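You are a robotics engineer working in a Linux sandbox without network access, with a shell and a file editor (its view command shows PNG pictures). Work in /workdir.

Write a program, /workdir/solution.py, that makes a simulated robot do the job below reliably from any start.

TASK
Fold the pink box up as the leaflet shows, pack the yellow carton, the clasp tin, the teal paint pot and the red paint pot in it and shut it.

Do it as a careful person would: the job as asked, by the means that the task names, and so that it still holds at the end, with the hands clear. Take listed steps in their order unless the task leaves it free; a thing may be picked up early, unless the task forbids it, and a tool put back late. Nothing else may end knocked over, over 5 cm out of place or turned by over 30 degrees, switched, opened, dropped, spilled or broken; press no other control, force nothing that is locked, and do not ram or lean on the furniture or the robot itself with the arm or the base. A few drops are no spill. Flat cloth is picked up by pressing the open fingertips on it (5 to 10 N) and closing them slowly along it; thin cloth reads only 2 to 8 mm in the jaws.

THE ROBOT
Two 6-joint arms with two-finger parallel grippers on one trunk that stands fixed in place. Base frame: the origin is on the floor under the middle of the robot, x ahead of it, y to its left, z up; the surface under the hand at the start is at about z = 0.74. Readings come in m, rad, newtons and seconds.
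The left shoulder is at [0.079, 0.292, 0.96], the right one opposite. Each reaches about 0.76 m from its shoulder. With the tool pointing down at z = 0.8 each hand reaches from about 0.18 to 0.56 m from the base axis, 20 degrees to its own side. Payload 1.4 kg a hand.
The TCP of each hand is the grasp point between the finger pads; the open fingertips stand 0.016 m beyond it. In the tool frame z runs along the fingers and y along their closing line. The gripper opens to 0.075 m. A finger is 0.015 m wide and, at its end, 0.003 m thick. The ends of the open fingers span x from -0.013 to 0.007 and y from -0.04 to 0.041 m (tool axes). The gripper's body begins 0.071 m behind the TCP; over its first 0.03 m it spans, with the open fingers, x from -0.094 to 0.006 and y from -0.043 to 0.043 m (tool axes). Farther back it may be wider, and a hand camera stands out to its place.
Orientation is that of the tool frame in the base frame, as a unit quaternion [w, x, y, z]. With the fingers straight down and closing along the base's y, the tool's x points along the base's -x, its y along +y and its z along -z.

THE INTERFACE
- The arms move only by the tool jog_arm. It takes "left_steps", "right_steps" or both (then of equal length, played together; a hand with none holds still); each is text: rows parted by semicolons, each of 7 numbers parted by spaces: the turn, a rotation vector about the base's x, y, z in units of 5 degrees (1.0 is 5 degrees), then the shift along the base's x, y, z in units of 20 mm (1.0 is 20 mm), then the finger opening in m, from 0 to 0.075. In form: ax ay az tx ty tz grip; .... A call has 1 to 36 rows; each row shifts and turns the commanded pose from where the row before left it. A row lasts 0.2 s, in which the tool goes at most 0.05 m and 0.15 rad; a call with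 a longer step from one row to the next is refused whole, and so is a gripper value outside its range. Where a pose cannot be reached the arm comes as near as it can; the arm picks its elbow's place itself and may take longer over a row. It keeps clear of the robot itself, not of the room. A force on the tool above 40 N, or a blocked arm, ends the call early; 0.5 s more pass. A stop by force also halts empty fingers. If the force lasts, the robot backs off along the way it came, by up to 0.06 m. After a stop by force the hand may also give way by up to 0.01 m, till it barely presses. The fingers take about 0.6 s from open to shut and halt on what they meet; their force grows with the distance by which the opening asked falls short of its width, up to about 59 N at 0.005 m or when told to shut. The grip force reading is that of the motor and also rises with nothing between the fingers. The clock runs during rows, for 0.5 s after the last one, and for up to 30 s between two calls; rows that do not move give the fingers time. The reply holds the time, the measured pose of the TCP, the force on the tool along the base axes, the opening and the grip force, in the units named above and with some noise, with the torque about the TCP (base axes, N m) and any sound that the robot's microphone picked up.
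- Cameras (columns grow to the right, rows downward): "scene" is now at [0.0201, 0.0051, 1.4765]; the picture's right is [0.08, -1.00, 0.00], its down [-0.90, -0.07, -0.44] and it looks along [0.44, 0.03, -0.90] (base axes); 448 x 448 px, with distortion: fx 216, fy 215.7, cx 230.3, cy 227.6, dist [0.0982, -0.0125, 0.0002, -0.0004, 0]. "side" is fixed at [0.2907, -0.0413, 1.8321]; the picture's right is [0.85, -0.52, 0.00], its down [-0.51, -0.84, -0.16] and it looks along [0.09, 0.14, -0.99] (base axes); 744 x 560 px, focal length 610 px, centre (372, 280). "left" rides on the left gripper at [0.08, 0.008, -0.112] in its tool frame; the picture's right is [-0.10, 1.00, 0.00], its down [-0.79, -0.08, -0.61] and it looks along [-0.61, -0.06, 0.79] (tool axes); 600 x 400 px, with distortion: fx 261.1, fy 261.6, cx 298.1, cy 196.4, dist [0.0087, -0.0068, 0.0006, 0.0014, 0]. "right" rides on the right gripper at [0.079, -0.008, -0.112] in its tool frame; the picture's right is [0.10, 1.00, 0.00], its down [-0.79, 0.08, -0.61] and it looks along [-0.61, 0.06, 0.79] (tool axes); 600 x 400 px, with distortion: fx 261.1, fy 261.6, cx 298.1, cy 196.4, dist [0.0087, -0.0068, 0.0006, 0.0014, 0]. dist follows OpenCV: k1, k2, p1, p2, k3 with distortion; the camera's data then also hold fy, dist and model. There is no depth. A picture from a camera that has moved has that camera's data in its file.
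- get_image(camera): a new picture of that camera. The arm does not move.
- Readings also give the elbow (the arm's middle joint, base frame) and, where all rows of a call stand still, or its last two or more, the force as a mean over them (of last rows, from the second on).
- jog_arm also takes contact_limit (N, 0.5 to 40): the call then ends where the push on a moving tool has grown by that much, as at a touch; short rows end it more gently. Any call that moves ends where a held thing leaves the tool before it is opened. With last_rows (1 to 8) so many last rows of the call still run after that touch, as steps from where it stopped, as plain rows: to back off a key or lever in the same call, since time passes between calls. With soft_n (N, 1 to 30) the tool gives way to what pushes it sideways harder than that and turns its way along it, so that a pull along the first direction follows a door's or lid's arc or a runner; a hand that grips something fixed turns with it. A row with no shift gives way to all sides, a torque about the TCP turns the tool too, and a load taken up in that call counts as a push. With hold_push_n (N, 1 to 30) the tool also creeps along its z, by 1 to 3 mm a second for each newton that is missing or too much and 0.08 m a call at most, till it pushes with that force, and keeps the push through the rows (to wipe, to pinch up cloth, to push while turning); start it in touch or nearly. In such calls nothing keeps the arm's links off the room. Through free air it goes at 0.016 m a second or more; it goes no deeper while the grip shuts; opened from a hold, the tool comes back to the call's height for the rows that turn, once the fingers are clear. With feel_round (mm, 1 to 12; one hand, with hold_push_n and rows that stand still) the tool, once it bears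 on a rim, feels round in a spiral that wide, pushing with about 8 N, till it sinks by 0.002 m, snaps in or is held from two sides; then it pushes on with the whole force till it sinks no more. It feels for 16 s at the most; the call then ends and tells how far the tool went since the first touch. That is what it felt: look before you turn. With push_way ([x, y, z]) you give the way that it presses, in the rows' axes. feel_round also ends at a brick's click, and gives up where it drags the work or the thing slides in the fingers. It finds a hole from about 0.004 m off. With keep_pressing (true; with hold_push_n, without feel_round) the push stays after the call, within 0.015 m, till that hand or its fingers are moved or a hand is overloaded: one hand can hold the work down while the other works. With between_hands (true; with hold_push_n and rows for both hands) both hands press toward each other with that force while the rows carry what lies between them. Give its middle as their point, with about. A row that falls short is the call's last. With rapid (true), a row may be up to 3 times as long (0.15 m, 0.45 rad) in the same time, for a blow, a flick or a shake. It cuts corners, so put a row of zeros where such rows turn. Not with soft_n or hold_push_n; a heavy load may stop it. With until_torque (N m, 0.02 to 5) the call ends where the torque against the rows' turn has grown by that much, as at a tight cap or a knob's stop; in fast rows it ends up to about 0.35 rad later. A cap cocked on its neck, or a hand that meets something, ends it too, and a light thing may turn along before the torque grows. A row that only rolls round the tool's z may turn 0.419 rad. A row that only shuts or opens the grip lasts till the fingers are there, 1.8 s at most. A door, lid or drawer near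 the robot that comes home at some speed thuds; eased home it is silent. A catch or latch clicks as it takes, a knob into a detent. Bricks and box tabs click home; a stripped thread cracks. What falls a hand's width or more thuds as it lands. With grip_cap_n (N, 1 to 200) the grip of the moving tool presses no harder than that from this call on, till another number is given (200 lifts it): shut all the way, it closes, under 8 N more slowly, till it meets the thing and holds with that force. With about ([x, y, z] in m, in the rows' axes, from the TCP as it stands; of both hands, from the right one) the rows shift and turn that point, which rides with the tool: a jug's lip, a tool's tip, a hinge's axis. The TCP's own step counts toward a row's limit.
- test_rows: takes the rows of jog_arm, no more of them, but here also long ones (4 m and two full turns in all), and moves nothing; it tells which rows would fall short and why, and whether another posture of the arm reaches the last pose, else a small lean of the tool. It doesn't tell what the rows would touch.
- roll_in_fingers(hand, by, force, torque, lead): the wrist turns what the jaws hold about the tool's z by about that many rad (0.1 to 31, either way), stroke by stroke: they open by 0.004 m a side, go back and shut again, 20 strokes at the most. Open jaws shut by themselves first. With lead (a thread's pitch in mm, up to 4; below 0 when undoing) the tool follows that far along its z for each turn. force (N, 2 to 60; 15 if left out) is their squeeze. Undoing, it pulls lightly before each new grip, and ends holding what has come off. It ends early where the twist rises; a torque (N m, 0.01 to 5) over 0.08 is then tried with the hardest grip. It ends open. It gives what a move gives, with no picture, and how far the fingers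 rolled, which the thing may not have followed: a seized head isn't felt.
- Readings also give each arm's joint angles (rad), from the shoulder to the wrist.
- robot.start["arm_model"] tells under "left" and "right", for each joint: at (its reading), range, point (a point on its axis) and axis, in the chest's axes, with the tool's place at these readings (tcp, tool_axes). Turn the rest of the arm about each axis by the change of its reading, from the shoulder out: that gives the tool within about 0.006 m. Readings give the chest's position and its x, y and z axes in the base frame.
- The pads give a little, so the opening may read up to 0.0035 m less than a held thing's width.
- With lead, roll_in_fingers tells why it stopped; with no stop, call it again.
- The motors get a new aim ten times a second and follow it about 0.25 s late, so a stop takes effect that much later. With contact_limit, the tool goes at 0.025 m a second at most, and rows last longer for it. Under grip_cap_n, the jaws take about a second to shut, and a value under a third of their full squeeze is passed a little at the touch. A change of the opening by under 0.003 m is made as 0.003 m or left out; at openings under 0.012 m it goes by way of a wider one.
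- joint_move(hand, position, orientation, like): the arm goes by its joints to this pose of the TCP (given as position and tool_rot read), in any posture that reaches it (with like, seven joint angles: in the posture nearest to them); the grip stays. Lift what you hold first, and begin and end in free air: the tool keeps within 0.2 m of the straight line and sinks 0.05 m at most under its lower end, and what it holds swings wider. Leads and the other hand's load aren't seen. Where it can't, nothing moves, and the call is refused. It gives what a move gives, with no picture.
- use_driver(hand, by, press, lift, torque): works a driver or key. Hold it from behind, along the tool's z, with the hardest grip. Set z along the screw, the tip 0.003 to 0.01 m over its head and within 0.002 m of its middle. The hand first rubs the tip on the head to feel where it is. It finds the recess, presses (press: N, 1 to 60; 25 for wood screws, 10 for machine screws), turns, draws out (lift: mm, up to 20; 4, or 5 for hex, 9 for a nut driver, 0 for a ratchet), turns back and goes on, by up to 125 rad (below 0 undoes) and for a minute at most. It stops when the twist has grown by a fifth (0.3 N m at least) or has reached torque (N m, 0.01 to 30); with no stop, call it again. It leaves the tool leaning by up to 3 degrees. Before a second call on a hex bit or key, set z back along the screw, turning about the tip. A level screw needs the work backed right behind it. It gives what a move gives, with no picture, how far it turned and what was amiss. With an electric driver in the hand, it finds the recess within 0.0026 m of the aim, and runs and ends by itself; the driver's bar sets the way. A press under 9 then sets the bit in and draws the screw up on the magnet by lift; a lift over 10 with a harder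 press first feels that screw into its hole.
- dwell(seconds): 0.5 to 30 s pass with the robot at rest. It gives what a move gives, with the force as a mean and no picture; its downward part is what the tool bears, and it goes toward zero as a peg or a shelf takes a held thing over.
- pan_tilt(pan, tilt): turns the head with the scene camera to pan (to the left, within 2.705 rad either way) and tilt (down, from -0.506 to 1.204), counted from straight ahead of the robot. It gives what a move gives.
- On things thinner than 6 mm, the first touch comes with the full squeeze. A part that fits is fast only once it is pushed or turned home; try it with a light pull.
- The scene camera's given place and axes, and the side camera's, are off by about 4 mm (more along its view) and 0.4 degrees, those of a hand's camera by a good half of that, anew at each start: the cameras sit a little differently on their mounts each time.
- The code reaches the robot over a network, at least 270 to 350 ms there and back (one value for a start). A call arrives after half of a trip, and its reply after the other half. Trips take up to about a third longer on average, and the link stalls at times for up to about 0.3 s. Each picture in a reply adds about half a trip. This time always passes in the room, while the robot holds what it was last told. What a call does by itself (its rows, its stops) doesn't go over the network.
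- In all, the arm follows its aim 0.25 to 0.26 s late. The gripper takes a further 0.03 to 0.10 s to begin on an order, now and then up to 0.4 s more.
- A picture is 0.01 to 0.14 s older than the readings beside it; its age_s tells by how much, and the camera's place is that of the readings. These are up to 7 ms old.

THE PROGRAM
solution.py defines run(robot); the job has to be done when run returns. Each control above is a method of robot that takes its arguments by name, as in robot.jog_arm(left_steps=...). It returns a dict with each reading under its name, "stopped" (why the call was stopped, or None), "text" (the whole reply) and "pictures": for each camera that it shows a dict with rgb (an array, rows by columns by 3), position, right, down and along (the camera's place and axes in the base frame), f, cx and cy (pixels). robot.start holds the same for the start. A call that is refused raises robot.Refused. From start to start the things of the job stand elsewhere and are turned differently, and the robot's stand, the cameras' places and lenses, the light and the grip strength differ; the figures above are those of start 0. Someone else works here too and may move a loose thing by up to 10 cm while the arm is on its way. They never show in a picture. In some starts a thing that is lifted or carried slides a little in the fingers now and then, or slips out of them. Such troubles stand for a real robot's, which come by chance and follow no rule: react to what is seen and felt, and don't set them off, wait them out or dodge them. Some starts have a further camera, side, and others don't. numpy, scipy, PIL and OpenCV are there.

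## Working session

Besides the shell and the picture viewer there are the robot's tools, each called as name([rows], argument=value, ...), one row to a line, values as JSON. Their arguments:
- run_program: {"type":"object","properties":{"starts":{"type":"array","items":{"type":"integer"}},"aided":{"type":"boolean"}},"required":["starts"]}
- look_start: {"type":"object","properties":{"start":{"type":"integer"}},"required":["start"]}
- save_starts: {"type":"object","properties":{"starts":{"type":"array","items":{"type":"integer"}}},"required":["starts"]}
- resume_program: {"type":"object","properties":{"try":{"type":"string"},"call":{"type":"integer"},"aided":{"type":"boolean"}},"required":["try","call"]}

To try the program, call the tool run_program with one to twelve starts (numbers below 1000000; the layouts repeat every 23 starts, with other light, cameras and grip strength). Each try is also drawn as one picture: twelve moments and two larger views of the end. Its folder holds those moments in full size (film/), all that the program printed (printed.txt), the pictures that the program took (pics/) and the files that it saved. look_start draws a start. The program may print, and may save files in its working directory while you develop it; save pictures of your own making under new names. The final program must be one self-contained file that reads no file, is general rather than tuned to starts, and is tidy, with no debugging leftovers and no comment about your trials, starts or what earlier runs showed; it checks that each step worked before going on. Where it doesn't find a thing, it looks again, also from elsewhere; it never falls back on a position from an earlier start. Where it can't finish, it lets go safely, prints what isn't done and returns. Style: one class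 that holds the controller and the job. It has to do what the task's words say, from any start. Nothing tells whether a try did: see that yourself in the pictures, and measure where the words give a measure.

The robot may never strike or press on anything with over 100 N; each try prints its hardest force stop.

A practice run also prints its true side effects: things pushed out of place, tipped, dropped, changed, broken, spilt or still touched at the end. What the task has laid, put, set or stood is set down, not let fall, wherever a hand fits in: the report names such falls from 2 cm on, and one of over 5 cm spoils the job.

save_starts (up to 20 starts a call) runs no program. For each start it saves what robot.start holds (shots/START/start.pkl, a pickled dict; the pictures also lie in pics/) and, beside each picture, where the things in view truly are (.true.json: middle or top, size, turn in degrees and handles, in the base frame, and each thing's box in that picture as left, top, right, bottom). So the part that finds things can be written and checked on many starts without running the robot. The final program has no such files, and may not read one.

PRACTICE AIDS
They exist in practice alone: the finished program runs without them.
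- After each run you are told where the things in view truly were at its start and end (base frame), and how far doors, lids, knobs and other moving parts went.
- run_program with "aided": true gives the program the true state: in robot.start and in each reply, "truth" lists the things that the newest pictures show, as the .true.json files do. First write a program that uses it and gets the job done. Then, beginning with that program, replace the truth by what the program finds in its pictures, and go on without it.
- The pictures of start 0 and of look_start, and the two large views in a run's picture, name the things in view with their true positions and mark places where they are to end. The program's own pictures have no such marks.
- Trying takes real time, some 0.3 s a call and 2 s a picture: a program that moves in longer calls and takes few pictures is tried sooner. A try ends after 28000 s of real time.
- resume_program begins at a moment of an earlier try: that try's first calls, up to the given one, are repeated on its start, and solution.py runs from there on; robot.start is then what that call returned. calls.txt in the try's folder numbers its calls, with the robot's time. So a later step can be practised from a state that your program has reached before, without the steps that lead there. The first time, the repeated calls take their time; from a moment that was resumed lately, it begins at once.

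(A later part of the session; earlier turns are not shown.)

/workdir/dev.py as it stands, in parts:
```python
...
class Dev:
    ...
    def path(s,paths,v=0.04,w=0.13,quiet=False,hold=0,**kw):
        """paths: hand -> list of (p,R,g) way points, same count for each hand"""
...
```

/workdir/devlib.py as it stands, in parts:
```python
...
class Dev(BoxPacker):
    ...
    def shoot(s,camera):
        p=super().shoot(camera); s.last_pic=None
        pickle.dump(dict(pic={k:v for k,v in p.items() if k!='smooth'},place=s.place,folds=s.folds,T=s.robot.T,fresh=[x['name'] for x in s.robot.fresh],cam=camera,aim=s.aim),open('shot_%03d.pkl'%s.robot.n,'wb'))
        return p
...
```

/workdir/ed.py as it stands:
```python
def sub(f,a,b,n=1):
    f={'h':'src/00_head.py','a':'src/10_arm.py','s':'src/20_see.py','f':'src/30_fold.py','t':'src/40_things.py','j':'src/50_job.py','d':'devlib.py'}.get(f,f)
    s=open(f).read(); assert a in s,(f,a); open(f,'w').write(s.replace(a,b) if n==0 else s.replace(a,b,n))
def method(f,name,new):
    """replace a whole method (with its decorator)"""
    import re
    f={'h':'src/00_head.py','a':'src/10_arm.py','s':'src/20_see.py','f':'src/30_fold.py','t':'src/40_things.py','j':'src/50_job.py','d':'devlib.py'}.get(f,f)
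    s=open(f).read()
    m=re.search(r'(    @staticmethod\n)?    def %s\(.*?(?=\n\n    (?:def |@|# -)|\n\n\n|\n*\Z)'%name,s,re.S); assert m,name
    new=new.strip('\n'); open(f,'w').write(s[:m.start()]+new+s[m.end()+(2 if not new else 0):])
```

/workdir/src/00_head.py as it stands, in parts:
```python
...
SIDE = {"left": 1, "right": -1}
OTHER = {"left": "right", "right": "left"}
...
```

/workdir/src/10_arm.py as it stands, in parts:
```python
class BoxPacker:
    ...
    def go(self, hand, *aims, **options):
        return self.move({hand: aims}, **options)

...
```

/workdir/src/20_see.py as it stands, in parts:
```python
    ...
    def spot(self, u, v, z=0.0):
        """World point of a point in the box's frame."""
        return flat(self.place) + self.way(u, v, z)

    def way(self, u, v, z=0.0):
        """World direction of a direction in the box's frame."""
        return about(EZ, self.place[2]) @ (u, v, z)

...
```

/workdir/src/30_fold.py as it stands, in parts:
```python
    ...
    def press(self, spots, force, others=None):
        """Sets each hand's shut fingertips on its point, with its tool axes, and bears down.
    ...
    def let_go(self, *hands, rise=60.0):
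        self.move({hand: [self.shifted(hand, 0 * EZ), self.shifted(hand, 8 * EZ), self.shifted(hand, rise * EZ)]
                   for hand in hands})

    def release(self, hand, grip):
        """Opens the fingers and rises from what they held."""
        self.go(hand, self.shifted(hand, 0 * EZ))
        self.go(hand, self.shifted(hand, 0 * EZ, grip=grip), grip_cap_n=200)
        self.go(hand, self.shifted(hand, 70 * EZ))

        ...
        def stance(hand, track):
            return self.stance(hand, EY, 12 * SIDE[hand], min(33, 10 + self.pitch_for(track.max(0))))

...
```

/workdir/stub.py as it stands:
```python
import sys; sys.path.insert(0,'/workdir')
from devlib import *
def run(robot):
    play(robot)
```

```bash
cd /workdir && cat > solution.py <<'EOF'
import sys; sys.path.insert(0,'/workdir')
from devlib import *
def run(robot):
    self=Dev(robot); hand='right'
    finger, presser = partial(self.at_front, hand, lean=28), OTHER[hand]
    for v in (-53,-56,-59):
        top = self.spot(68 * SIDE[hand], v, 48), self.stance(presser, self.way(SIDE[hand], 0), 14, 12)
        self.press({presser: top}, 16)
        self.go(hand, finger(-59, 11, 0, 14), grip_cap_n=200)
        self.shoot(presser)
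        if self.clicks>=2: break
        self.go(hand, finger(-61, 11, 0), grip_cap_n=45)
        self.let_go(presser,rise=20)
    print(open('log.txt').read())
EOF
```

```text
(no output)
```

resume_program(try="079_start83", call=239, aided=true)

```text
start 83: the program ran to its end; ended at 463 s after 6 calls; force stops 0; side effects: kit box roll is still touched; kit box inner is still touched; picture: runs/082_start83/film.png
truly, at the start (base frame, m): pink box middle [0.336, -0.003, 0.741], turned -89.0 degrees; yellow carton middle [0.476, -0.227, 0.753], turned 140.0 degrees; pink box inside top [0.338, -0.003, 0.743], turned -89.0 degrees; clasp tin middle [0.259, -0.213, 0.751], turned -5.0 degrees; teal paint pot middle [0.408, 0.18, 0.756], turned -179.0 degrees; red paint pot middle [0.369, 0.237, 0.756], turned -120.0 degrees; pink box right side middle [0.338, -0.112, 0.741], turned to 0.0 degrees (shut 90.0, open 0.0); pink box right front ear middle [0.241, -0.113, 0.741], turned to -0.0 degrees (shut 90.0, open 0.0); pink box left side middle [0.335, 0.106, 0.741], turned to 0.0 degrees (shut 90.0, open 0.0); pink box left front ear middle [0.238, 0.105, 0.741], turned to -0.0 degrees (shut 90.0, open 0.0); pink box right back ear middle [0.432, -0.11, 0.741], turned to 0.0 degrees (shut 90.0, open 0.0); pink box front wall middle [0.242, -0.004, 0.741], turned to -0.0 degrees (shut 90.0, open 0.0); pink box wall top middle [0.216, -0.005, 0.741], turned to -0.0 degrees (shut 90.0, open 0.0); pink box left back ear middle [0.428, 0.108, 0.741], turned to 0.0 degrees (shut 90.0, open 0.0); pink box back wall middle [0.431, -0.001, 0.741], turned to -0.0 degrees (shut 90.0, open 0.0); pink box inner wall middle [0.191, -0.005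, 0.741], turned to 0.0 degrees (shut 90.0, open 0.0)
truly, at the end (base frame, m): pink box middle [0.416, -0.035, 0.742], turned -47.0 degrees; yellow carton middle [0.557, -0.34, 0.753], turned 180.0 degrees; pink box inside top [0.417, -0.034, 0.743], turned -47.0 degrees; clasp tin middle [0.329, -0.328, 0.751], turned -81.0 degrees; teal paint pot middle [0.451, 0.234, 0.756], turned -180.0 degrees; red paint pot middle [0.369, 0.237, 0.756], turned -120.0 degrees; pink box right front ear middle [0.406, -0.124, 0.765], turned to 89.6 degrees (shut 90.0, open 0.0); pink box front wall middle [0.364, -0.084, 0.764], turned to 89.5 degrees (shut 90.0, open 0.0); pink box inner wall middle [0.369, -0.079, 0.765], turned to 97.4 degrees (shut 90.0, open 0.0); pink box wall top middle [0.366, -0.082, 0.787], turned to 81.8 degrees (shut 90.0, open 0.0); pink box right side middle [0.476, -0.098, 0.764], turned to 88.8 degrees (shut 90.0, open 0.0); pink box left side middle [0.356, 0.029, 0.764], turned to 88.8 degrees (shut 90.0, open 0.0); pink box right back ear middle [0.509, -0.032, 0.765], turned to 88.0 degrees (shut 90.0, open 0.0); pink box left back ear middle [0.424, 0.058, 0.765], turned to 87.0 degrees (shut 90.0, open 0.0); pink box back wall middle [0.485, 0.03, 0.742], turned to 0.1 degrees (shut 90.0, open 0.0); pink box right lid wing middle [0.619, 0.021, 0.742], turned to 1.2 degrees (shut 90.0, open 0.0)
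truly, parts that move: pink box right side turns from 90 (shut) to 0 (open) degrees: 0 at the start, 0 to 88.8 on the way, 88.8 at the end; pink box right front ear turns from 90 (shut) to 0 (open) degrees: -0 at the start, -0 to 89.8 on the way, 89.6 at the end; pink box left side turns from 90 (shut) to 0 (open) degrees: 0 at the start, 0 to 90.7 on the way, 88.8 at the end; pink box left front ear turns from 90 (shut) to 0 (open) degrees: -0 at the start, -0 to 89.8 on the way, 89.6 at the end; pink box right back ear turns from 90 (shut) to 0 (open) degrees: 0 at the start, 0 to 88 on the way, 88 at the end; pink box front wall turns from 90 (shut) to 0 (open) degrees: -0 at the start, -0 to 90.4 on the way, 89.5 at the end; pink box wall top turns from 90 (shut) to 0 (open) degrees: -0 at the start, -0 to 81.8 on the way, 81.8 at the end; pink box left back ear turns from 90 (shut) to 0 (open) degrees: 0 at the start, 0 to 87 on the way, 87 at the end
resumed pinched # 239 dq -0.0018
#240 t457 travel<press l tip [-68.6 -53.2  55.6] err [-0.6 -0.3 -2.4] F [0 0 2] w0 LS=91 RS=88 LFE=90 RFE=90 LBE=87 RBE=88 FW=90 WT=70 IW=110 | 416 -34 2 y-46 t0
#241 t458 settle<press l tip [-69.6 -52.4  55.9] err [-1.5  0.6 -2.1] F [ 2 -1 -1] w0  | 416 -34 2 y-46 t0
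#242 t459 settle<press l tip [-67.6 -52.1  58.3] err [0.4 0.9 0.3] F [ 3 -1 -3] w0  | 416 -34 2 y-46 t0
#243 t461 press l tip [-70.9 -51.4  47.4] err [-2.6  1.5 -0.5] F [-3  0 17] w0  | 416 -34 2 y-46 t0
   >> #244 heard: click, click
#244 t463  r tip [ 46.5 -65.   10.7] err [ 0.5  0.8 -0.3] F [ 2  5 -2] w14 LS=89 WT=82 IW=97 | 416 -35 2 y-47 t0
```

```bash
cd /workdir && cat > e1.py <<'EOF'
from ed import *
method('f','latch','''
    def latch(self, hand):
        """Pinches the inner wall home; the other hand bears on its top edge, and the tabs snap in as the pinch eases."""
        finger, presser = partial(self.at_front, hand, lean=28), OTHER[hand]
        axes = self.stance(presser, self.way(SIDE[hand], 0), 14, 12)
        self.go(hand, finger(-50, 10, 0, 20, (2, 0)), finger(-57, 11, 0, 16), speed=40, grip_cap_n=200)
        self.go(hand, finger(-61, 11, 0), grip_cap_n=45)
        self.release(presser, 44)
        with suppress(Stuck):
            for v, force in (-61, 20), (-56, 24), (-66, 24):
                if self.clicks >= 2:
                    break
                self.press({presser: (self.spot(68 * SIDE[hand], v, 48), axes)}, force)
                self.go(hand, finger(-59, 11, 0, 14), grip_cap_n=200)
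                self.go(hand, finger(-61, 11, 0), grip_cap_n=20)
                self.let_go(presser, rise=45)
        self.go(hand, finger(-36, 12, 0, 75), grip_cap_n=200)
        self.go(hand, finger(-36, 66, 0, 75))
        self.let_go(*SIDE)
''')
EOF
PYTHONPATH=/workdir python e1.py && cat src/20_see.py
```

```text
    # ------------------------------------------------------------------ cameras

    @staticmethod
    def read_place(picture):
        """Place and axes of a camera as its picture tells them."""
        view = np.column_stack([picture[key] for key in ("right", "down", "along")])
        return 1e3 * np.array(picture["position"]) - ORIGIN, Rotation.from_matrix(view).as_matrix()

    def camera_pose(self, hand, q, skew=None):
        """True place and axes of a hand's camera at these readings."""
        skew = self.skew[hand] if skew is None else skew
        tcp, axes = self.true_pose(hand, q, skew)
        eye, view = self.mount[hand]
        return tcp + axes @ (eye + skew[9:12]), axes @ turn(skew[12:]) @ view

    @staticmethod
    def burnt(picture):
        """The share of a picture that is plain white."""
        return (picture["rgb"][::4, ::4].min(-1) > 245).mean()

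    def shoot(self, camera):
        """A new picture, with the camera's place `eye` and its axes `view` in the world frame.

        The exposure wavers, so a picture that is burnt out is taken again.
        """
        pictures = []
        while len(pictures) < 4 and all(self.burnt(picture) > 0.15 for picture in pictures):
            pictures.append(dict(self.robot.get_image(camera=camera)["pictures"][camera]))
        picture = min(pictures, key=self.burnt)
        eye, view = self.read_place(picture)
        if camera in SIDE:
            axes = view @ self.mount[camera][1].T
            picture["q"] = self.inverse(camera, eye - axes @ self.mount[camera][0], axes)
            eye, view = self.camera_pose(camera, picture["q"])
        picture.update(eye=eye, view=view, smooth=cv2.GaussianBlur(picture["rgb"].astype(np.float32), (0, 0), 0.7))
        return picture

    @staticmethod
    def project(picture, points):
        """Pixels of world points; those behind the camera or far to its side land outside the picture."""
        seen = (points - picture["eye"]) @ picture["view"]
        x, y = np.moveaxis(seen[..., :2] / np.maximum(seen[..., 2:], 1.0), -1, 0)
        k1, k2, p1, p2, _ = picture.get("dist", np.zeros(5))
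        square = np.minimum(x * x + y * y, 3.0)
        gain = 1 + k1 * square + k2 * square ** 2
        x, y = x * gain + 2 * p1 * x * y + p2 * (square + 2 * x * x), y * gain + 2 * p2 * x * y + p1 * (square + 2 * y * y)
        pixels = np.stack([picture["f"] * x + picture["cx"], picture.get("fy", picture["f"]) * y + picture["cy"]], -1)
        return np.where(seen[..., 2:] > 20, pixels, -1e4).clip(-1e4, 1e4)

    @staticmethod
    def sample(picture, pixels):
        """Colours at a grid of pixels; black outside the picture."""
        return cv2.remap(picture["smooth"], pixels.astype(np.float32), None, cv2.INTER_LINEAR)

    def plan_view(self, picture, low, high, step, z=0.0):
        """A grid of points between two corners at height z, and the picture's colours at them."""
        x, y = np.meshgrid(np.arange(low[0], high[0], step), np.arange(low[1], high[1], step), indexing="ij")
        points = np.stack([x, y, np.full(x.shape, z)], -1)
        return points, self.sample(picture, self.project(picture, points))

    # ------------------------------------------------------------------ the model of the box

    @staticmethod
    def frames(place, folds):
        """For each panel, the turn and shift that take its points from the flat blank into the world."""
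        frames = {None: (about(EZ, place[2]), flat(place, CARD / 2))}
        for name, panel in PANELS.items():
            axes, shift = frames[panel.parent]
            if folds.get(name):
                bend, crease = about((panel.out[1], -panel.out[0], 0), folds[name]), flat(panel.crease)
                axes, shift = axes @ bend, shift + axes @ (crease - bend @ crease)
            frames[name] = axes, shift
        return tuple(np.array([frames[name][k] for name in PANELS]) for k in (0, 1))

    def spot(self, u, v, z=0.0):
        """World point of a point in the box's frame."""
        return flat(self.place) + self.way(u, v, z)

    def way(self, u, v, z=0.0):
        """World direction of a direction in the box's frame."""
        return about(EZ, self.place[2]) @ (u, v, z)

    @staticmethod
    def sides(corners):
        """Start, run and outward normal of each side of a convex polygon."""
        corners = np.array(corners, float)
        runs = np.roll(corners, -1, 0) - corners
        normals = unit(runs[:, ::-1] * (1, -1))
        return corners, runs, normals * np.sign(((corners - corners.mean(0)) * normals).sum(1))[:, None]

    def first_hit(self, frames, eye, rays):
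        """For each ray from the eye, the first panel that it meets (-1: none) and how far off that is."""
        hit, depth = np.full(len(rays), -1), np.full(len(rays), np.inf)
        for index, (panel, axes, shift) in enumerate(zip(PANELS.values(), *frames)):
            start, runs = (eye - shift) @ axes, rays @ axes
            reach = -start[2] / np.where(np.abs(runs[:, 2]) < 1e-6, 1e-6, runs[:, 2])
            corners, _, normals = self.sides(panel.corners)
            inside = ((start + reach[:, None] * runs)[:, :2] @ normals.T <= (corners * normals).sum(1)).all(1)
            nearer = inside & (reach > 0) & (reach < depth)
            hit[nearer], depth[nearer] = index, reach[nearer]
        return hit, depth

    def borders(self):
        """Points round the panels: their panel, place, run and way out in it, and whether the card is cut there."""
        found = []
        for index, panel in enumerate(PANELS.values()):
            for corner, run, normal in zip(*self.sides(panel.corners)):
                length = np.linalg.norm(run)
                found += [(index, *(corner + run * at / length), 0, *run / length, 0, *normal, 0)
                          for at in np.linspace(3, length - 3, int(length / 5)) if length > 12]
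        owner, local, runs, outs = np.split(np.array(found), (1, 4, 7), axis=1)
        blank = self.frames(np.zeros(3), {})
        cut = self.first_hit(blank, 1e6 * EZ, unit(local + 0.5 * outs - 1e6 * EZ))[0] < 0
        return owner[:, 0].astype(int), local, runs, outs, cut

    def edges(self, picture, frames):
        """The box's edges that show in a picture.

        Gives points on them as panel and place in it, their pixels, the normals in the picture, and
        whether the pink ends there, at the room or at a white cut face, or only changes its shade.
        """
        owner, local, runs, outs, cut = (np.repeat(part, 2, axis=0) for part in self.rims)
        local[:, 2] = np.resize((CARD / 2, -CARD / 2), len(local))
        faces, runs, outs = (np.einsum("nij,nj->ni", frames[0][owner], part) for part in (unit(local * EZ), runs, outs))
        points = self.carried(frames, owner, local)
        rays = points - picture["eye"]
        depth = np.linalg.norm(rays, axis=1)
        white = cut & ((rays * outs).sum(1) < -0.25 * depth)
        beyond = unit(np.cross(runs, rays))
        beyond *= np.sign((beyond * np.where(white[:, None], -faces, outs)).sum(1))[:, None]
        within, front = self.first_hit(frames, picture["eye"], unit(rays - 2 * beyond))
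        behind, far = self.first_hit(frames, picture["eye"], unit(rays + 3.5 * beyond))
        bent = np.abs((frames[0][behind][:, :, 2] * faces).sum(1)) < 0.8
        outline = (((beyond * faces).sum(1) > 0) & ((beyond * outs).sum(1) > 0.12)
                   & ((behind < 0) | (far > depth + 14) & (behind != owner) & (bent | (points[:, 2] > 9))))
        pixels = self.project(picture, points)
        keep = ((within >= 0) & (front > depth - 6) & (far > depth - 6) & ("q" in picture or points[:, 0] > HIDDEN)
                & np.where(white, (behind < 0) | (points[:, 2] > 9), outline)
                & (pixels > 6).all(1) & (pixels < np.array(picture["rgb"].shape[1::-1]) - 7).all(1))
        along = unit(self.project(picture, points + runs) - pixels)
        normals = along[:, ::-1] * (1, -1)
        normals *= np.sign(((self.project(picture, points + beyond) - pixels) * normals).sum(1))[:, None]
        return owner[keep], local[keep], pixels[keep], normals[keep], (white | (behind < 0))[keep]

    @staticmethod
    def carried(frames, owner, local):
        return np.einsum("nij,nj->ni", frames[0][owner], local) + frames[1][owner]

    def contrast(self, picture, pixels, normals, lone, reach):
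        """Offsets across each edge and how much the picture looks like that edge there (1: clearly)."""
        offsets = np.arange(-reach - 2.5, reach + 2.6, 0.5)
        colours = self.sample(picture, pixels[:, None] + normals[:, None] * offsets[:, None]) + 8
        logs = np.log(colours)
        step = logs[:, 3:-7] - logs[:, 7:-3]
        outline = (1.25 * step[..., 0] - step[..., 1]) / 0.08
        shade = np.abs(step.mean(-1)) / 0.05
        light = colours[..., 0] > 0.3 * np.percentile(picture["smooth"][::8, ::8, 0], 90)
        open_view = light[:, :-10] & light[:, 10:]
        in_view = (open_view.mean(1) > 0.5) & (colours.min((1, 2)) < 248)
        return offsets[5:-5], np.where(lone[:, None], outline, shade) * open_view, in_view

    def fit(self, picture, camera=(0, 0), place=(0, 0), folds=None, reaches=(12, 8, 5, 3, 3)):
        """Fits the model to the edges in a picture.

        `camera` and `place` give the spread of their shift and turn, `folds` that of each crease
        that may have moved. Gives the picture with its camera moved, the box's place, its folds,
        the information on the change of all these, and the number of edge points that agree.
        """
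        folds = folds or {}
        spread = np.r_[np.repeat(camera, 3), place[0], place[0], place[1], list(folds.values())]
        free = np.flatnonzero(spread)

        def state(x):
            change = np.zeros(len(spread))
            change[free] = x * spread[free]
            bent = {name: self.folds[name] + by for name, by in zip(folds, change[9:])}
            return (dict(picture, eye=picture["eye"] + change[:3], view=turn(change[3:6]) @ picture["view"]),
                    self.place + change[6:9], {**self.folds, **bent})

        x, information, agree = np.zeros(len(free)), np.eye(len(free)), 0
        for reach in reaches:
            moved, *box = state(x)
            owner, local, pixels, normals, lone = self.edges(moved, self.frames(*box))
            if len(owner) < 12:
                break
            offsets, strength, _ = self.contrast(picture, pixels, normals, lone, reach)
            strength = np.sqrt(strength.clip(0))
            best = (strength * (1 - 0.4 * (offsets / reach) ** 2))[:, 1:-1].argmax(1) + 1
            before, peak, after = (strength[np.arange(len(best)), best + k] for k in (-1, 0, 1))
            off = offsets[best] + (0.25 * (after - before) / np.maximum(2 * peak - before - after, 1e-3)).clip(-.5, .5)
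            slopes = np.zeros((len(owner), len(free)))
            for k, nudge in enumerate(0.01 * np.eye(len(free))):
                moved, *box = state(x + nudge)
                shifted = self.project(moved, self.carried(self.frames(*box), owner, local))
                slopes[:, k] = ((shifted - pixels) * normals).sum(1) / 0.01
            step, scale = np.zeros(len(free)), reach / 4
            for _ in range(6):
                weight = (peak > 0.8) * np.where(lone, 0.5, 0.2) / (scale ** 2 + (off - slopes @ step) ** 2)
                information = (slopes.T * weight) @ slopes + np.eye(len(free))
                step = np.linalg.solve(information, (slopes.T * weight) @ off - x)
            x = x + step
            agree = int(((peak > 0.8) & (np.abs(off - slopes @ step) < 1)).sum())
        return *state(x), information / np.outer(spread[free], spread[free]), agree

    def support(self, picture, folds):
        """How many more of the model's edge points show in a picture than fail to, and the share that do."""
        _, _, pixels, normals, lone = self.edges(picture, self.frames(self.place, folds))
        if not len(pixels):
            return 0.0, 0.0
        _, strength, in_view = self.contrast(picture, pixels, normals, lone, 2)
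        shown = strength.max(1).clip(0, 1.5)[in_view & lone] / 1.5
        return (shown - 0.4).sum(), shown.sum() / max(len(shown), 40)

    def measure(self, picture, names):
        """Updates the box's place and the named folds from a picture; gives the share of its edges that show."""
        for reaches in (20, 12, 8, 5, 3), (5, 3):
            self.place = self.fit(picture, place=(8, 3), reaches=reaches)[1]
            for name in names:
                self.folds[name] = max(range(-4, 125, 4), key=lambda angle: (
                    self.support(picture, {**self.folds, name: angle})[0] - abs(angle - self.folds[name]) / 100))
        _, self.place, self.folds, _, _ = self.fit(picture, place=(4, 2), folds=dict.fromkeys(names, 4), reaches=(4, 3))
        return self.support(picture, self.folds)[1]

    def viewpoint(self, hand, point, height):
        """An aim from which the hand's camera sees a point of the table from above, clear of the fingers."""
        for pitch in range(-10, 41, 5):
            axes = self.stance(hand, EY, pitch=pitch)
            eye = flat(point, height) - EX * height * np.tan(np.radians(pitch + 19))
            aim = Aim(eye - axes @ self.mount[hand][0], axes, 0.0, np.zeros(3))
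            if self.slack(hand, aim) > 0.1:
                break
        return aim._replace(tcp=np.maximum(aim.tcp, (250, -np.inf, height - 140)))

    def glance(self, hand, u, v, names=(), guesses=({},), height=270.0):
        """Looks at the box from over one of its points; updates its place and the named folds if the model fits.

        `guesses` are the folds from which the search begins. Gives the picture, or None if it does not fit.
        """
        place, folds = self.place.copy(), dict(self.folds)
        with suppress(Stuck):
            self.travel({hand: self.viewpoint(hand, self.spot(u, v), height)}, over=125 if len(guesses) < 2 else 230)
        picture, fits = self.shoot(hand), [(0.55, place, folds)]
        for guess in guesses:
            self.place, self.folds = place.copy(), {**folds, **guess}
            fits.append((self.measure(picture, names), self.place, self.folds))
        share, self.place, self.folds = max(fits, key=lambda fit: fit[0])
        return picture if share > 0.55 else None

    def look(self, u, v, *names, guesses=({},)):
        """Glances with the clearer camera; if that fails, from the head, with the other hand, and from lower down."""
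        for hand in SIDE:
            if self.aim[hand].force.any():
                self.let_go(hand, rise=90)
        best = "right" if self.glare["right"] < self.glare["left"] + 0.05 else "left"
        for attempt, (hand, height) in enumerate([(best, 270), (best, 270), (OTHER[best], 270), (best, 225), (OTHER[best], 225)]):
            if attempt == 1:
                self.find_box(self.overview())
            self.park(OTHER[hand])
            picture = self.glance(hand, u, v, names, guesses, height)
            if picture:
                return picture
        raise Stuck("the box does not look as it should")

    # ------------------------------------------------------------------ finding the blank

    def overview(self, pan=0.0):
        """A picture from the head with both arms out of its way."""
        self.park(*SIDE)
        self.swing_aside()
        self.reading = self.robot.pan_tilt(pan=pan, tilt=1.0)
        picture = self.shoot("scene")
        self.park(*SIDE)
        return picture

    def panels(self, place, folds):
        """The corners of each panel in the world."""
        return [np.array([flat(corner) for corner in panel.corners]) @ axes.T + shift
                for panel, axes, shift in zip(PANELS.values(), *self.frames(place, folds))]

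    @staticmethod
    def paint(shape, outlines):
        """A mask with these outlines (rows, columns) filled."""
        mask = np.zeros(shape, np.uint8)
        for outline in outlines:
            cv2.fillPoly(mask, [np.round(outline[:, 1::-1]).astype(np.int32)], 1)
        return mask

    def find_box(self, picture):
        """Finds the box, folded as far as it is, in a picture from the head."""
        step, eye = 5.0, picture["eye"]
        points, colours = self.plan_view(picture, (-80, -650), (1050, 650), step)
        pink = np.log(colours + 8) @ (1.3, -1.6, 0.6)
        middle = pink[(np.abs(points[..., :2] - (480, 0)) < (180, 330)).all(-1)]
        pink = ((pink - np.percentile(middle, 30)) / np.ptp(np.percentile(middle, (30, 88)))).clip(0, 1)
        pink[points[..., 0] < HIDDEN] = 0.5
        best, guess = -np.inf, flat(self.place)
        for yaw in range(0, 360, 3):
            shadows = [eye + (corners - eye) * eye[2] / (eye[2] - corners[:, 2:])
                       for corners in self.panels((*guess[:2], yaw), self.folds)]
            shape = self.paint((129, 129), [(shadow - guess) / step + 64 for shadow in shadows]).astype(np.float32)
            shape = 2 * shape - cv2.dilate(shape, np.ones((11, 11)))
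            score = cv2.matchTemplate(pink.astype(np.float32), shape, cv2.TM_CCORR) / (shape > 0).sum()
            if score.max() > best:
                row, column = np.unravel_index(score.argmax(), score.shape)
                best, self.place = score.max(), np.array([*points[row + 64, column + 64, :2], wrap(yaw)])
        self.place = self.fit(picture, camera=(3, 0.002), place=(10, 4), reaches=(5, 3, 2))[1]
        return best > 0.5

    def survey_poses(self, hand, count=8):
        """Poses that differ well from each other and in which the hand's camera sees the blank."""
        side, picture = SIDE[hand], self.robot.start["pictures"][hand]
        corners = np.concatenate(self.panels(self.place, self.folds))
        poses = []
        for x, y, z, lean, pitch, roll in itertools.product(
                (310, 390, 470, 550), (-70, 20, 110), (100, 150), (-10, 15, 40), (0, 25), (-40, 0, 90)):
            axes = about(EX, -side * lean) @ about(EY, -pitch) @ about(EZ, -side * roll) @ self.stance(hand, EY)
            aim = Aim(np.array([x, side * y, z], float), axes, 0.0, np.zeros(3))
            q, wrist = self.joints(hand, aim), aim.tcp - axes @ WRIST_TO_TCP
            eye, view = self.camera_pose(hand, q)
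            pixels = self.project(dict(picture, eye=eye, view=view), corners)
            if (self.slack(hand, aim) > 0.2 and min(eye[0], wrist[0] - 40) > 200 and eye[2] > 120
                    and max(abs(eye[1]), abs(wrist[1])) < 240
                    and ((pixels > 0) & (pixels < (600, 280))).all(1).mean() > 0.45):
                poses.append((q, aim))
        chosen = [self.joints(hand, self.aim[hand])]
        picked = []
        for _ in range(min(count, len(poses))):
            picked.append(max(poses, key=lambda pose: min(np.linalg.norm(pose[0] - q) for q in chosen)))
            chosen.append(picked[-1][0])
        order = min(itertools.permutations(range(len(picked))),
                    key=lambda tour: np.abs(np.diff([chosen[k + 1] for k in (-1, *tour, -1)], axis=0)).max(1).sum())
        return [picked[k][1] for k in order]

    def calibrate(self):
        """Learns where each hand and its camera truly are from pictures of the flat blank."""
        sights, first = [], self.place.copy()
        for hand in SIDE:
            for aim in self.survey_poses(hand):
                self.travel({hand: aim}, over=100)
                picture = self.shoot(hand)
                self.glare[hand] += (self.burnt(picture) - self.glare[hand]) / 5
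                seen, _, _, information, agree = self.fit(picture, camera=(15, 0.06), reaches=(36, 30, 20, 12, 8, 5, 3, 3))
                if agree > 50:
                    lever = np.eye(6)
                    lever[:3, 3:] = np.cross(np.eye(3), seen["eye"] - self.true_pose(hand)[0]).T
                    doubt = np.linalg.inv(information) + lever @ np.diag([0.8] * 3 + [0.003] * 3) ** 2 @ lever.T
                    sights.append((hand, picture["q"], self.place.copy(), seen["eye"], seen["view"],
                                   np.linalg.inv(np.linalg.cholesky(doubt))))
                    self.adjust(sights, first)
            self.park(hand)
        return all(sum(sight[0] == hand for sight in sights) >= 4 for hand in SIDE)

    def adjust(self, sights, first):
        """The arms' errors and the blank's place that explain all sights of it best."""
        def misfit(x):
            skews, place = dict(zip(SIDE, x[:30].reshape(2, 15) * ARM_SPREAD)), first + x[30:] * (6, 6, 1)
            errors = [x]
            for hand, q, assumed, eye, view, weight in sights:
                swing = about(EZ, place[2] - assumed[2])
                own_eye, own_view = self.camera_pose(hand, q, skews[hand])
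                errors.append(weight @ np.r_[flat(place) + swing @ (eye - flat(assumed)) - own_eye,
                                             turn_of(swing @ view @ own_view.T)])
            return np.concatenate(errors)

        start = np.r_[self.skew["left"] / ARM_SPREAD, self.skew["right"] / ARM_SPREAD, (self.place - first) / (6, 6, 1)]
        result = least_squares(misfit, start, loss="soft_l1", f_scale=2, max_nfev=12)
        self.place = first + result.x[30:] * (6, 6, 1)
        for hand, skew in zip(SIDE, result.x[:30].reshape(2, 15) * ARM_SPREAD):
            q = self.joints(hand, self.aim[hand])
            self.skew[hand] = skew
            self.aim[hand] = Aim(*self.true_pose(hand, q), *self.aim[hand][2:])
```

```bash
cd /workdir && cat src/40_things.py; cat build.py
```

```text
    # ------------------------------------------------------------------ the table

    @staticmethod
    def read_map(cells, points):
        index = np.round((points[..., :2] - MAP_LOW) / CELL).astype(int).clip(0, np.array(cells.shape) - 1)
        return cells[index[..., 0], index[..., 1]]

    @staticmethod
    def distance(mask):
        """For each cell of the map, how far it is from a mask."""
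        return CELL * ndimage.distance_transform_edt(~mask)

    @staticmethod
    def cells():
        return np.stack(np.meshgrid(*map(np.arange, MAP_LOW, MAP_HIGH, (CELL, CELL)), indexing="ij"), -1)

    def covered(self, outlines):
        """The cells of the map that lie under these outlines."""
        return self.paint(self.cells().shape[:2], [(outline[:, :2] - MAP_LOW) / CELL for outline in outlines]) > 0

    def bare_table(self, picture):
        """The cells that are table with nothing on it but the blank and the things found so far."""
        _, colours = self.plan_view(picture, MAP_LOW, MAP_HIGH, CELL)
        logs = cv2.GaussianBlur(np.log(colours + 8), (0, 0), 0.8)
        bare = ((np.hypot(*np.gradient(logs, axis=(0, 1))).max(-1) < 0.025)
                & (logs.mean(-1) > np.median(logs[50:120].mean(-1)) - 0.55))
        bare |= self.distance(self.covered(self.panels(self.place, self.folds))) < 18
        for name, place in self.things.items():
            bare |= self.gap(name, place, self.cells()) < 34
        labels = ndimage.label(ndimage.binary_opening(bare, iterations=2))[0]
        return (labels > 0) & (np.bincount(labels.ravel())[labels] > 2500)

    def bridged(self, mask, gap):
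        """A mask with its narrow gaps filled."""
        return self.distance(self.distance(mask) > gap / 2) > gap / 2

    # ------------------------------------------------------------------ the things to pack

    def likeness(self, picture, name, places, margin):
        """How clearly the picture shows a thing, by its edges and its colour, at each place (x, y, turn).

        Colours are compared at `margin` to either side of its top rim and of the near part of its foot.
        """
        thing, normals = THINGS[name], polar(np.arange(0, 360, 15)).T
        rim = normals * thing.width / 2
        if thing.length != thing.width:
            half = np.array([thing.length, thing.width]) / 2
            corners, runs, normals = self.sides(half * [(1, 1), (-1, 1), (-1, -1), (1, -1)])
            rim = np.concatenate([corners + part * runs for part in np.linspace(0.1, 0.9, 6)])
            normals = np.tile(normals, (6, 1))
        cos, sin = polar(places[:, 2:])[..., None]
        rim, normals = (cos * part + sin * part[:, ::-1] * (-1, 1) for part in (rim, normals))
        rim = rim + places[:, None, :2]
        near = ((picture["eye"][:2] - rim) * normals).sum(-1) > 0

        def colours(out, z):
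            points = np.dstack([rim + out * normals, np.broadcast_to(z, near.shape)])
            return np.log(self.sample(picture, self.project(picture, points)) + 8)

        def edge(inside, outside):
            step = np.linalg.norm(inside - outside, axis=-1)
            return step / (step + 0.15) * (np.minimum(inside, outside).max(-1) > 2.2)

        top = colours(-margin, thing.height)
        edges = edge(top, colours(margin, thing.height)).mean(1) + 0.5 * (
            near * edge(colours(-margin, 0), colours(margin, 0))).sum(1) / near.sum(1).clip(1)
        contrast = top - colours(margin + 6, np.where(near, 0, thing.height))
        tint = (contrast @ np.transpose(thing.tints)).min(-1).clip(-1, 1).mean(1)
        return edges / 1.5 * tint.clip(thing.shape if "q" in picture else 0)

    def match(self, picture, name, middle, reach, finest, odds=None):
        """The place within reach of `middle` where a thing shows best, and how well.

        The search goes from coarse steps to `finest` and leaves out the places of the other things.
        """
        def grid(half, step, swing, yaw_step):
            return np.array(list(itertools.product(*(step * np.arange(-(h // step), h // step + 1) for h in half),
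                                                   np.arange(-swing, swing + 1, yaw_step) if oblong else [0])))

        oblong, step = THINGS[name].length != THINGS[name].width, 4.0
        places = flat(middle) + grid(np.broadcast_to(reach, 2), 1.5 * step, 80, 20)
        if odds is not None:
            places = places[self.read_map(odds, places) > 0.4]
        for other, place in self.things.items():
            if other != name:
                places = places[self.gap(other, place, places) > 10]
        while len(places):
            score = np.concatenate([self.likeness(picture, name, part, max(step, finest))
                                    for part in np.array_split(places, len(places) // 20000 + 1)])
            if odds is not None:
                score *= self.read_map(odds, places)
            best = np.argsort(-score)
            if step < 0.6:
                return places[best[0]], score[best[0]]
            step /= 2
            places = (places[best[:int(10 * step), None]] + grid((2 * step,) * 2, step, 4 * step, 2 * step)).reshape(-1, 3)
        return flat(middle), 0.0

    def odds(self, name):
        """How likely a thing is to be in each cell: on the table or in the tray, and not where it was sought in vain."""
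        cells, radius = self.cells(), THINGS[name].width / 2
        odds = (ndimage.uniform_filter(self.table.astype(float), 50, mode="nearest") / 0.6).clip(0, 1)
        odds *= (self.distance(self.covered(self.panels(self.place, self.folds))) > radius - 4) | self.inside(cells, radius)
        for miss in self.misses[name]:
            odds[np.linalg.norm(cells - miss[:2], axis=-1) < 25] *= 0.7
        return odds

    def sighting(self, picture, name):
        """Where a picture from the head shows a thing, and how surely. Near its last place a faint showing will do."""
        odds = self.odds(name)
        found = [self.match(picture, name, (470, 0), (290, 520), 4.0, odds)]
        for reach, trust in ((12, 0.3), (110, 0.1)) if name in self.last else ():
            place, score = self.match(picture, name, self.last[name], reach, 4.0, odds)
            found.append((place, score + trust * self.read_map(odds, place) ** 2))
        return max(found, key=lambda found: found[1])

    def find_things(self, picture):
        """Finds the things that are not packed yet in a picture from the head; tells whether all showed."""
        self.things = dict(self.packed)
        while len(self.things) < len(THINGS):
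            found = {name: self.sighting(picture, name) for name in THINGS if name not in self.things}
            name = max(found, key=lambda name: found[name][1])
            self.note("head", name, *found[name])
            if found[name][1] < 0.27:
                return False
            self.things[name] = found[name][0]
        return True

    @staticmethod
    def gripping(name, place, pitch, lift=0.0, spare=22.0):
        """The aim that takes a thing at a place (x, y, heading of the hand's camera from it)."""
        camera = flat(polar(place[2]))
        axes = about(np.cross(EZ, camera), pitch) @ np.column_stack([camera, np.cross(camera, EZ), -EZ])
        return Aim(flat(place, max(15.5, THINGS[name].height - 11) + lift) - axes @ (-3, 0, 7), axes, THINGS[name].width + spare, np.zeros(3))

    @staticmethod
    def gap(name, place, points):
        """How far points are from the outline of a thing, seen from above."""
        thing = THINGS[name]
        local = np.abs((points[..., :2] - place[:2]) @ about(EZ, place[2])[:2, :2])
        if thing.length == thing.width:
            return np.linalg.norm(local, axis=-1) - thing.width / 2
        beyond = local - (thing.length / 2, thing.width / 2)
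        return np.linalg.norm(beyond.clip(0), axis=-1) + beyond.max(-1).clip(None, 0)

    def raised_card(self):
        """Points on the edges of the box that stand above the table."""
        points = self.carried(self.frames(self.place, self.folds), *self.rims[:2])
        return points[points[:, 2] > 6]

    def clearance(self, aim, card=np.zeros((0, 3)), but=None):
        """How far the gripper stays from the robot, from raised card and from all things but one."""
        corners = GRIPPER + (0, aim.grip / 2, FINGER_END)
        points = aim.tcp + np.vstack([corners, corners * (1, -1, 1)]) @ aim.axes.T
        apart = points[:, None] - card
        gaps = [points[:, 0] - TRUNK_FRONT + 3 * (points[:, 2] - TRUNK_TOP).clip(0),
                np.hypot(points[:, 0] - 60, np.abs(points[:, 1]) - 300) - SHOULDER_RADIUS,
                np.maximum(np.hypot(apart[..., 0], apart[..., 1]), apart[..., 2]).min(1, initial=99) - 4]
        gaps += [np.maximum(self.gap(name, place, points), points[:, 2] - THINGS[name].height)
                 for name, place in self.things.items() if name != but]
        return np.min(gaps)

    def best_grasp(self, name, place, pitches):
        """The heading and pitch in which a thing at this place is taken most easily, and how easily (1: well)."""
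        thing, card = THINGS[name], self.raised_card()
        home = np.degrees(np.arctan2(300 * SIDE[thing.hand] - place[1], 60 - place[0]))
        grasps = []
        for heading in place[2] + np.arange(0, 360, 15 if thing.length == thing.width else 180):
            for pitch in pitches:
                aims = [self.gripping(name, (*place[:2], heading), pitch, lift) for lift in (0, 55)]
                ease = min(1, min(self.slack(thing.hand, aim) for aim in aims) / 0.15, self.clearance(aims[0], card, name) / 15)
                grasps.append((ease - abs(pitch - 22) / 200 - abs(wrap(heading - home)) / 900, wrap(heading), pitch, ease))
        return max(grasps)[1:]

    def seek_things(self):
        """Looks for the things from the head, and again with the head turned if one does not show."""
        if not any(self.find_things(self.overview(pan)) for pan in (0, -0.4, 0.4)):
            raise Stuck("not all of the things can be seen")

    def take(self, name, pitches):
        """Closes in on a thing till two looks agree, and grips it. Gives the pitch, or None if that failed."""
        thing, hand = THINGS[name], THINGS[name].hand
        self.park(OTHER[hand])
        for look in range(5):
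            expected = self.things[name]
            heading, pitch, ease = self.best_grasp(name, expected, pitches)
            hover = self.gripping(name, (*expected[:2], heading), pitch, 45 if look else 60)
            if ease < 0:
                hover = self.viewpoint(hand, expected, 240)
            self.travel({hand: hover}, over=self.headroom(hand, hover))
            self.settle(hand, within=1.5)
            picture = self.shoot(hand)
            place, score = max(self.match(picture, name, expected, 18, 1.3),
                               self.match(picture, name, expected, 80, 1.3, self.table * self.odds(name)),
                               key=lambda found: found[1])
            moved = np.linalg.norm(place[:2] - expected[:2])
            self.note("seen", name, place, score, moved)
            if score < (0.35 if moved < 12 else 0.53):
                self.misses[name].append(expected)
                break
            self.things[name] = self.last[name] = flat(place, place[2] if thing.length != thing.width else heading)
            if look and moved < 3:
                if ease < 0:
                    self.draw_nearer(name)
                    break
                place[2] = heading + wrap(self.things[name][2] - heading, 180)
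                aim = self.gripping(name, place, pitch)
                if (self.go(hand, aim._replace(tcp=aim.tcp + 36 * EZ), aim, speed=80)
                        and self.go(hand, aim._replace(grip=0), grip_cap_n=18) and self.holds(name)):
                    self.things[name] = place
                    return pitch
                if self.opening(hand) < 10:
                    self.misses[name].append(place)
                self.release(hand, aim.grip)
                break
        self.seek_things()
        return None

    def draw_nearer(self, name):
        """Draws a thing that cannot be gripped where it stands towards the hand's best reach, by its top."""
        hand, top = THINGS[name].hand, flat(self.things[name], THINGS[name].height)
        way = unit(flat((400, 250 * SIDE[hand])) - flat(top))
        across_arm = unit(np.cross(EZ, top - (60, 300 * SIDE[hand], 0)))
        axes = self.stance(hand, across_arm, pitch=min(33, self.pitch_for(top)))
        self.press({hand: (top, axes)}, 7)
        self.go(hand, self.tip_at(top + 50 * way, axes, force=3.5 * way - 7 * EZ), speed=40)
        self.let_go(hand)

    def holds(self, name):
        return abs(self.opening(THINGS[name].hand) + 1 - THINGS[name].width) < 4

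    def headroom(self, hand, goal):
        """How high a hand has to travel: low for a short way, else over all that stands on the table."""
        return 60 if np.linalg.norm(goal.tcp - self.aim[hand].tcp) < 40 else 125

    def bring(self, name, pitch, goal, floor=0.0, beside=np.zeros(3)):
        """Carries the gripped thing low over what is in the way and down to its goal; tells whether it got there."""
        hand, card = THINGS[name].hand, self.raised_card()
        tcp, axes = self.true_pose(hand)
        start = flat(tcp + axes @ (-3, 0, 7), np.degrees(np.arctan2(axes[1, 0], axes[0, 0])))
        base = np.array([60, 300 * SIDE[hand]])
        homes = [np.degrees(np.arctan2(*(base - place[:2])[::-1])) for place in (start, goal)]
        swing = wrap(homes[1] - homes[0]) + wrap(goal[2] - homes[1]) - wrap(start[2] - homes[0])
        parts = np.linspace(0, 1, 3 + int(np.linalg.norm(goal[:2] - start[:2]) / 25 + abs(swing) / 20))
        places = start + parts[:, None] * (*(goal + beside - start)[:2], swing)
        lifts = [max(30, card[self.gap(name, place, card) < 35, 2].max(initial=0),
                     *(THINGS[other].height for other in self.things if other != name)) + 11 for place in places]
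        aims = [self.gripping(name, place, pitch, lift)._replace(grip=0) for place, lift in zip(places, lifts)]
        if not (self.go(hand, *aims, speed=140, laden=True) and self.holds(name)):
            return False
        self.settle(hand, within=1.2)
        down = self.gripping(name, goal, pitch, floor)._replace(grip=0)
        aims = [down._replace(tcp=down.tcp + shift) for shift in (beside + 14 * EZ, 7 * EZ, 0)]
        if not (self.go(hand, *aims, speed=60, laden=True) and self.holds(name) and self.error(hand) < 8):
            return False
        self.settle(hand, within=1.5)
        return True

    def put(self, name, pitch, goal, floor=0.0, beside=np.zeros(3)):
        """Sets the gripped thing down at its goal, or else where it came from; tells whether it got to its goal."""
        thing = THINGS[name]
        done = self.bring(name, pitch, goal, floor, beside)
        if not done and self.holds(name):
            self.bring(name, pitch, self.things[name])
        self.release(thing.hand, thing.width + 9)
        if done:
            self.things[name] = self.last[name] = goal
        else:
            self.seek_things()
        return done

    def stations(self):
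        return [np.add(station.place, (0, self.lane, 0)) for station in STATIONS.values()]

    def swept(self):
        """The cells that the box and the hands beside it pass over during the whole job."""
        strokes = [self.place]
        while len(strokes) < 8:
            strokes.append(self.next_stroke(strokes[-1]))
        outlines = []
        for start, end in zip(strokes, strokes[1:]):
            outlines += [panel for part in np.linspace(0, 1, 7) for panel in self.panels(self.on_stroke(start, end, part), {})]
        places = self.stations()
        for start, end, station in zip([places[0], *places], places, STATIONS.values()):
            outlines += [panel for place in np.linspace(start, end, 13) for panel in self.panels(place, station.folds)]
            left, right, near, far = station.room
            outlines.append(flat(end) + np.array([(left, near, 0), (right, near, 0), (right, far, 0), (left, far, 0)])
                            @ about(EZ, end[2]).T)
        return self.covered(outlines)

    def choose_lane(self):
        """Puts the work in the middle of the free stretch of the table, as far as both hands reach there."""
        free = self.table[55:105].all(0)
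        labels = ndimage.label(free)[0]
        widest = np.flatnonzero(labels == np.bincount(labels[free]).argmax())
        self.lane = float(np.clip(MAP_LOW[1] + CELL * widest.mean() + 30, -35, 40))

    def spare_place(self, name, pitch, swept):
        """The nearest place off the box's way, on bare table, from which a thing is easy to take again."""
        thing, cells = THINGS[name], self.cells()
        room = np.minimum(self.distance(swept) - 22, self.distance(~self.table) - 12)
        for other, place in self.things.items():
            if other != name:
                room = np.minimum(room, self.gap(other, place, cells) - 30)
        reach = np.linalg.norm(cells - (60, 300 * SIDE[thing.hand]), axis=-1)
        cost = (np.linalg.norm(cells - self.things[name][:2], axis=-1) + 3 * (reach - 480).clip(0)
                + 3 * (290 - reach).clip(0) + 1e3 * (SIDE[thing.hand] * (cells[..., 1] - self.lane) < 0)
                + 8 * (thing.length / 2 + 10 - room).clip(0))
        cost[room < thing.width / 2] = np.inf
        for index in np.argsort(cost[::3, ::3], axis=None)[:300]:
            place = flat(cells[::3, ::3].reshape(-1, 2)[index], 0)
            heading, _, ease = self.best_grasp(name, place, (pitch,))
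            if ease > 0.5 and self.best_grasp(name, place, PACKING_PITCHES)[2] > 0.7:
                return flat(place, heading)
        raise Stuck(f"there is no room to put the {name} aside")

    def put_aside(self, name, swept):
        pitch = self.take(name, ALL_PITCHES)
        if pitch is not None:
            self.put(name, pitch, self.spare_place(name, pitch, swept))

    def clear_the_way(self):
        """Puts those things aside that the box or the hands would meet."""
        swept = self.swept()
        for _ in range(12):
            in_way = [name for name, place in self.things.items() if self.gap(name, place, self.cells()[swept]).min() < 12]
            if not in_way:
                return
            self.put_aside(min(in_way, key=lambda name: (THINGS[name].hand, -THINGS[name].length)), swept)
        raise Stuck("the table could not be cleared for the box")

    def slot(self, name):
        """The place and heading that a thing is to have in the box."""
        u, v, heading = THINGS[name].slot
        return flat(self.spot(u, v), self.place[2] + heading)

    def inside(self, places, radius=0.0):
        """Whether round things of this radius at these places lie in the tray."""
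        local = (places[..., :2] - self.place[:2]) @ about(EZ, self.place[2])[:2, :2]
        return (np.abs(local) < np.subtract((86, 70), radius)).all(-1)

    def pack(self, name):
        """Sets a thing in its place in the box."""
        for _ in range(8):
            if self.best_grasp(name, self.things[name], PACKING_PITCHES)[2] < 0.4:
                if self.inside(self.things[name]):
                    self.packed[name] = self.things[name]
                    return
                self.put_aside(name, self.covered(self.panels(self.place, self.folds)))
                continue
            self.look(0, 0)
            pitch = self.take(name, PACKING_PITCHES)
            if pitch is not None and self.put(name, pitch, self.slot(name), CARD, self.way(THINGS[name].beside, 0)):
                self.packed[name] = self.slot(name)
                return
        raise Stuck(f"the {name} could not be put into the box")
"""builds the single-file solution"""
import glob,re,sys
s=''.join(open(f).read() for f in sorted(glob.glob('/workdir/src/*.py')))
s=re.sub(r'\n *self\.note\(.*\)(?=\n)','',s)
s=re.sub(r'\n *self\.scores = .*(?=\n)','',s)
s=re.sub(r'\n\n    def note\(self, \*words\):\n        pass','',s)
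s=s.rstrip('\n')+'\n\n\ndef run(robot):\n    BoxPacker(robot).work()\n'
assert 'note' not in s and 'scores' not in s
compile(s,'solution.py','exec')
open(sys.argv[1] if len(sys.argv)>1 else '/workdir/solution.py','w').write(s)
print(len(s.splitlines()),'lines, longest',max(map(len,s.splitlines())))
```

```bash
cd /workdir && python build.py /tmp/s.py && awk 'length>125 {print FILENAME": "FNR": "length": "$0}' src/*.py; cp stub.py solution.py
```

```text
1686 lines, longest 142
src/20_see.py: 256: 130:         for attempt, (hand, height) in enumerate([(best, 270), (best, 270), (OTHER[best], 270), (best, 225), (OTHER[best], 225)]):
src/30_fold.py: 67: 128:             return [self.tip_at(point, stance(hand, track), force=12 * (0.55 * way - EZ)) for point, way in zip(track, heading)]
src/30_fold.py: 166: 127:                 *(pushing(33, angle, np.interp(angle, (90, 140), (4.5, 8))) for angle in np.arange(goal, rest - 5, -12)[::-1]),
src/30_fold.py: 320: 126:                      (-28, 36, 6, 46, (6, -4)), (-37, 20, 3, 36, (5, -6)), (-43, 8, 0, 29, (4, -5)), (-43, 8, 0, 29, (3, 0))]:
src/30_fold.py: 420: 130:             self.repeat("a wing", {hand + " wing": (82, partial(self.fold_lid_part, hand, hand + " wing", 180, -12 * side))}, 110)
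src/30_fold.py: 437: 126:             return self.tip_at(flat(point, max(point[2], 10)), self.stance(hand, back, lean, 12), grip, -back, force * normal)
src/30_fold.py: 454: 131:         return self.tip_at(self.spot(0, 72, 32), self.stance(hand, back, 12 + 0.95 * gape, 12), 75, back, -push * back - down * EZ)
src/40_things.py: 135: 142:         return Aim(flat(place, max(15.5, THINGS[name].height - 11) + lift) - axes @ (-3, 0, 7), axes, THINGS[name].width + spare, np.zeros(3))
src/40_things.py: 172: 128:                 ease = min(1, min(self.slack(thing.hand, aim) for aim in aims) / 0.15, self.clearance(aims[0], card, name) / 15)
src/40_things.py: 283: 127:             outlines += [panel for part in np.linspace(0, 1, 7) for panel in self.panels(self.on_stroke(start, end, part), {})]
```

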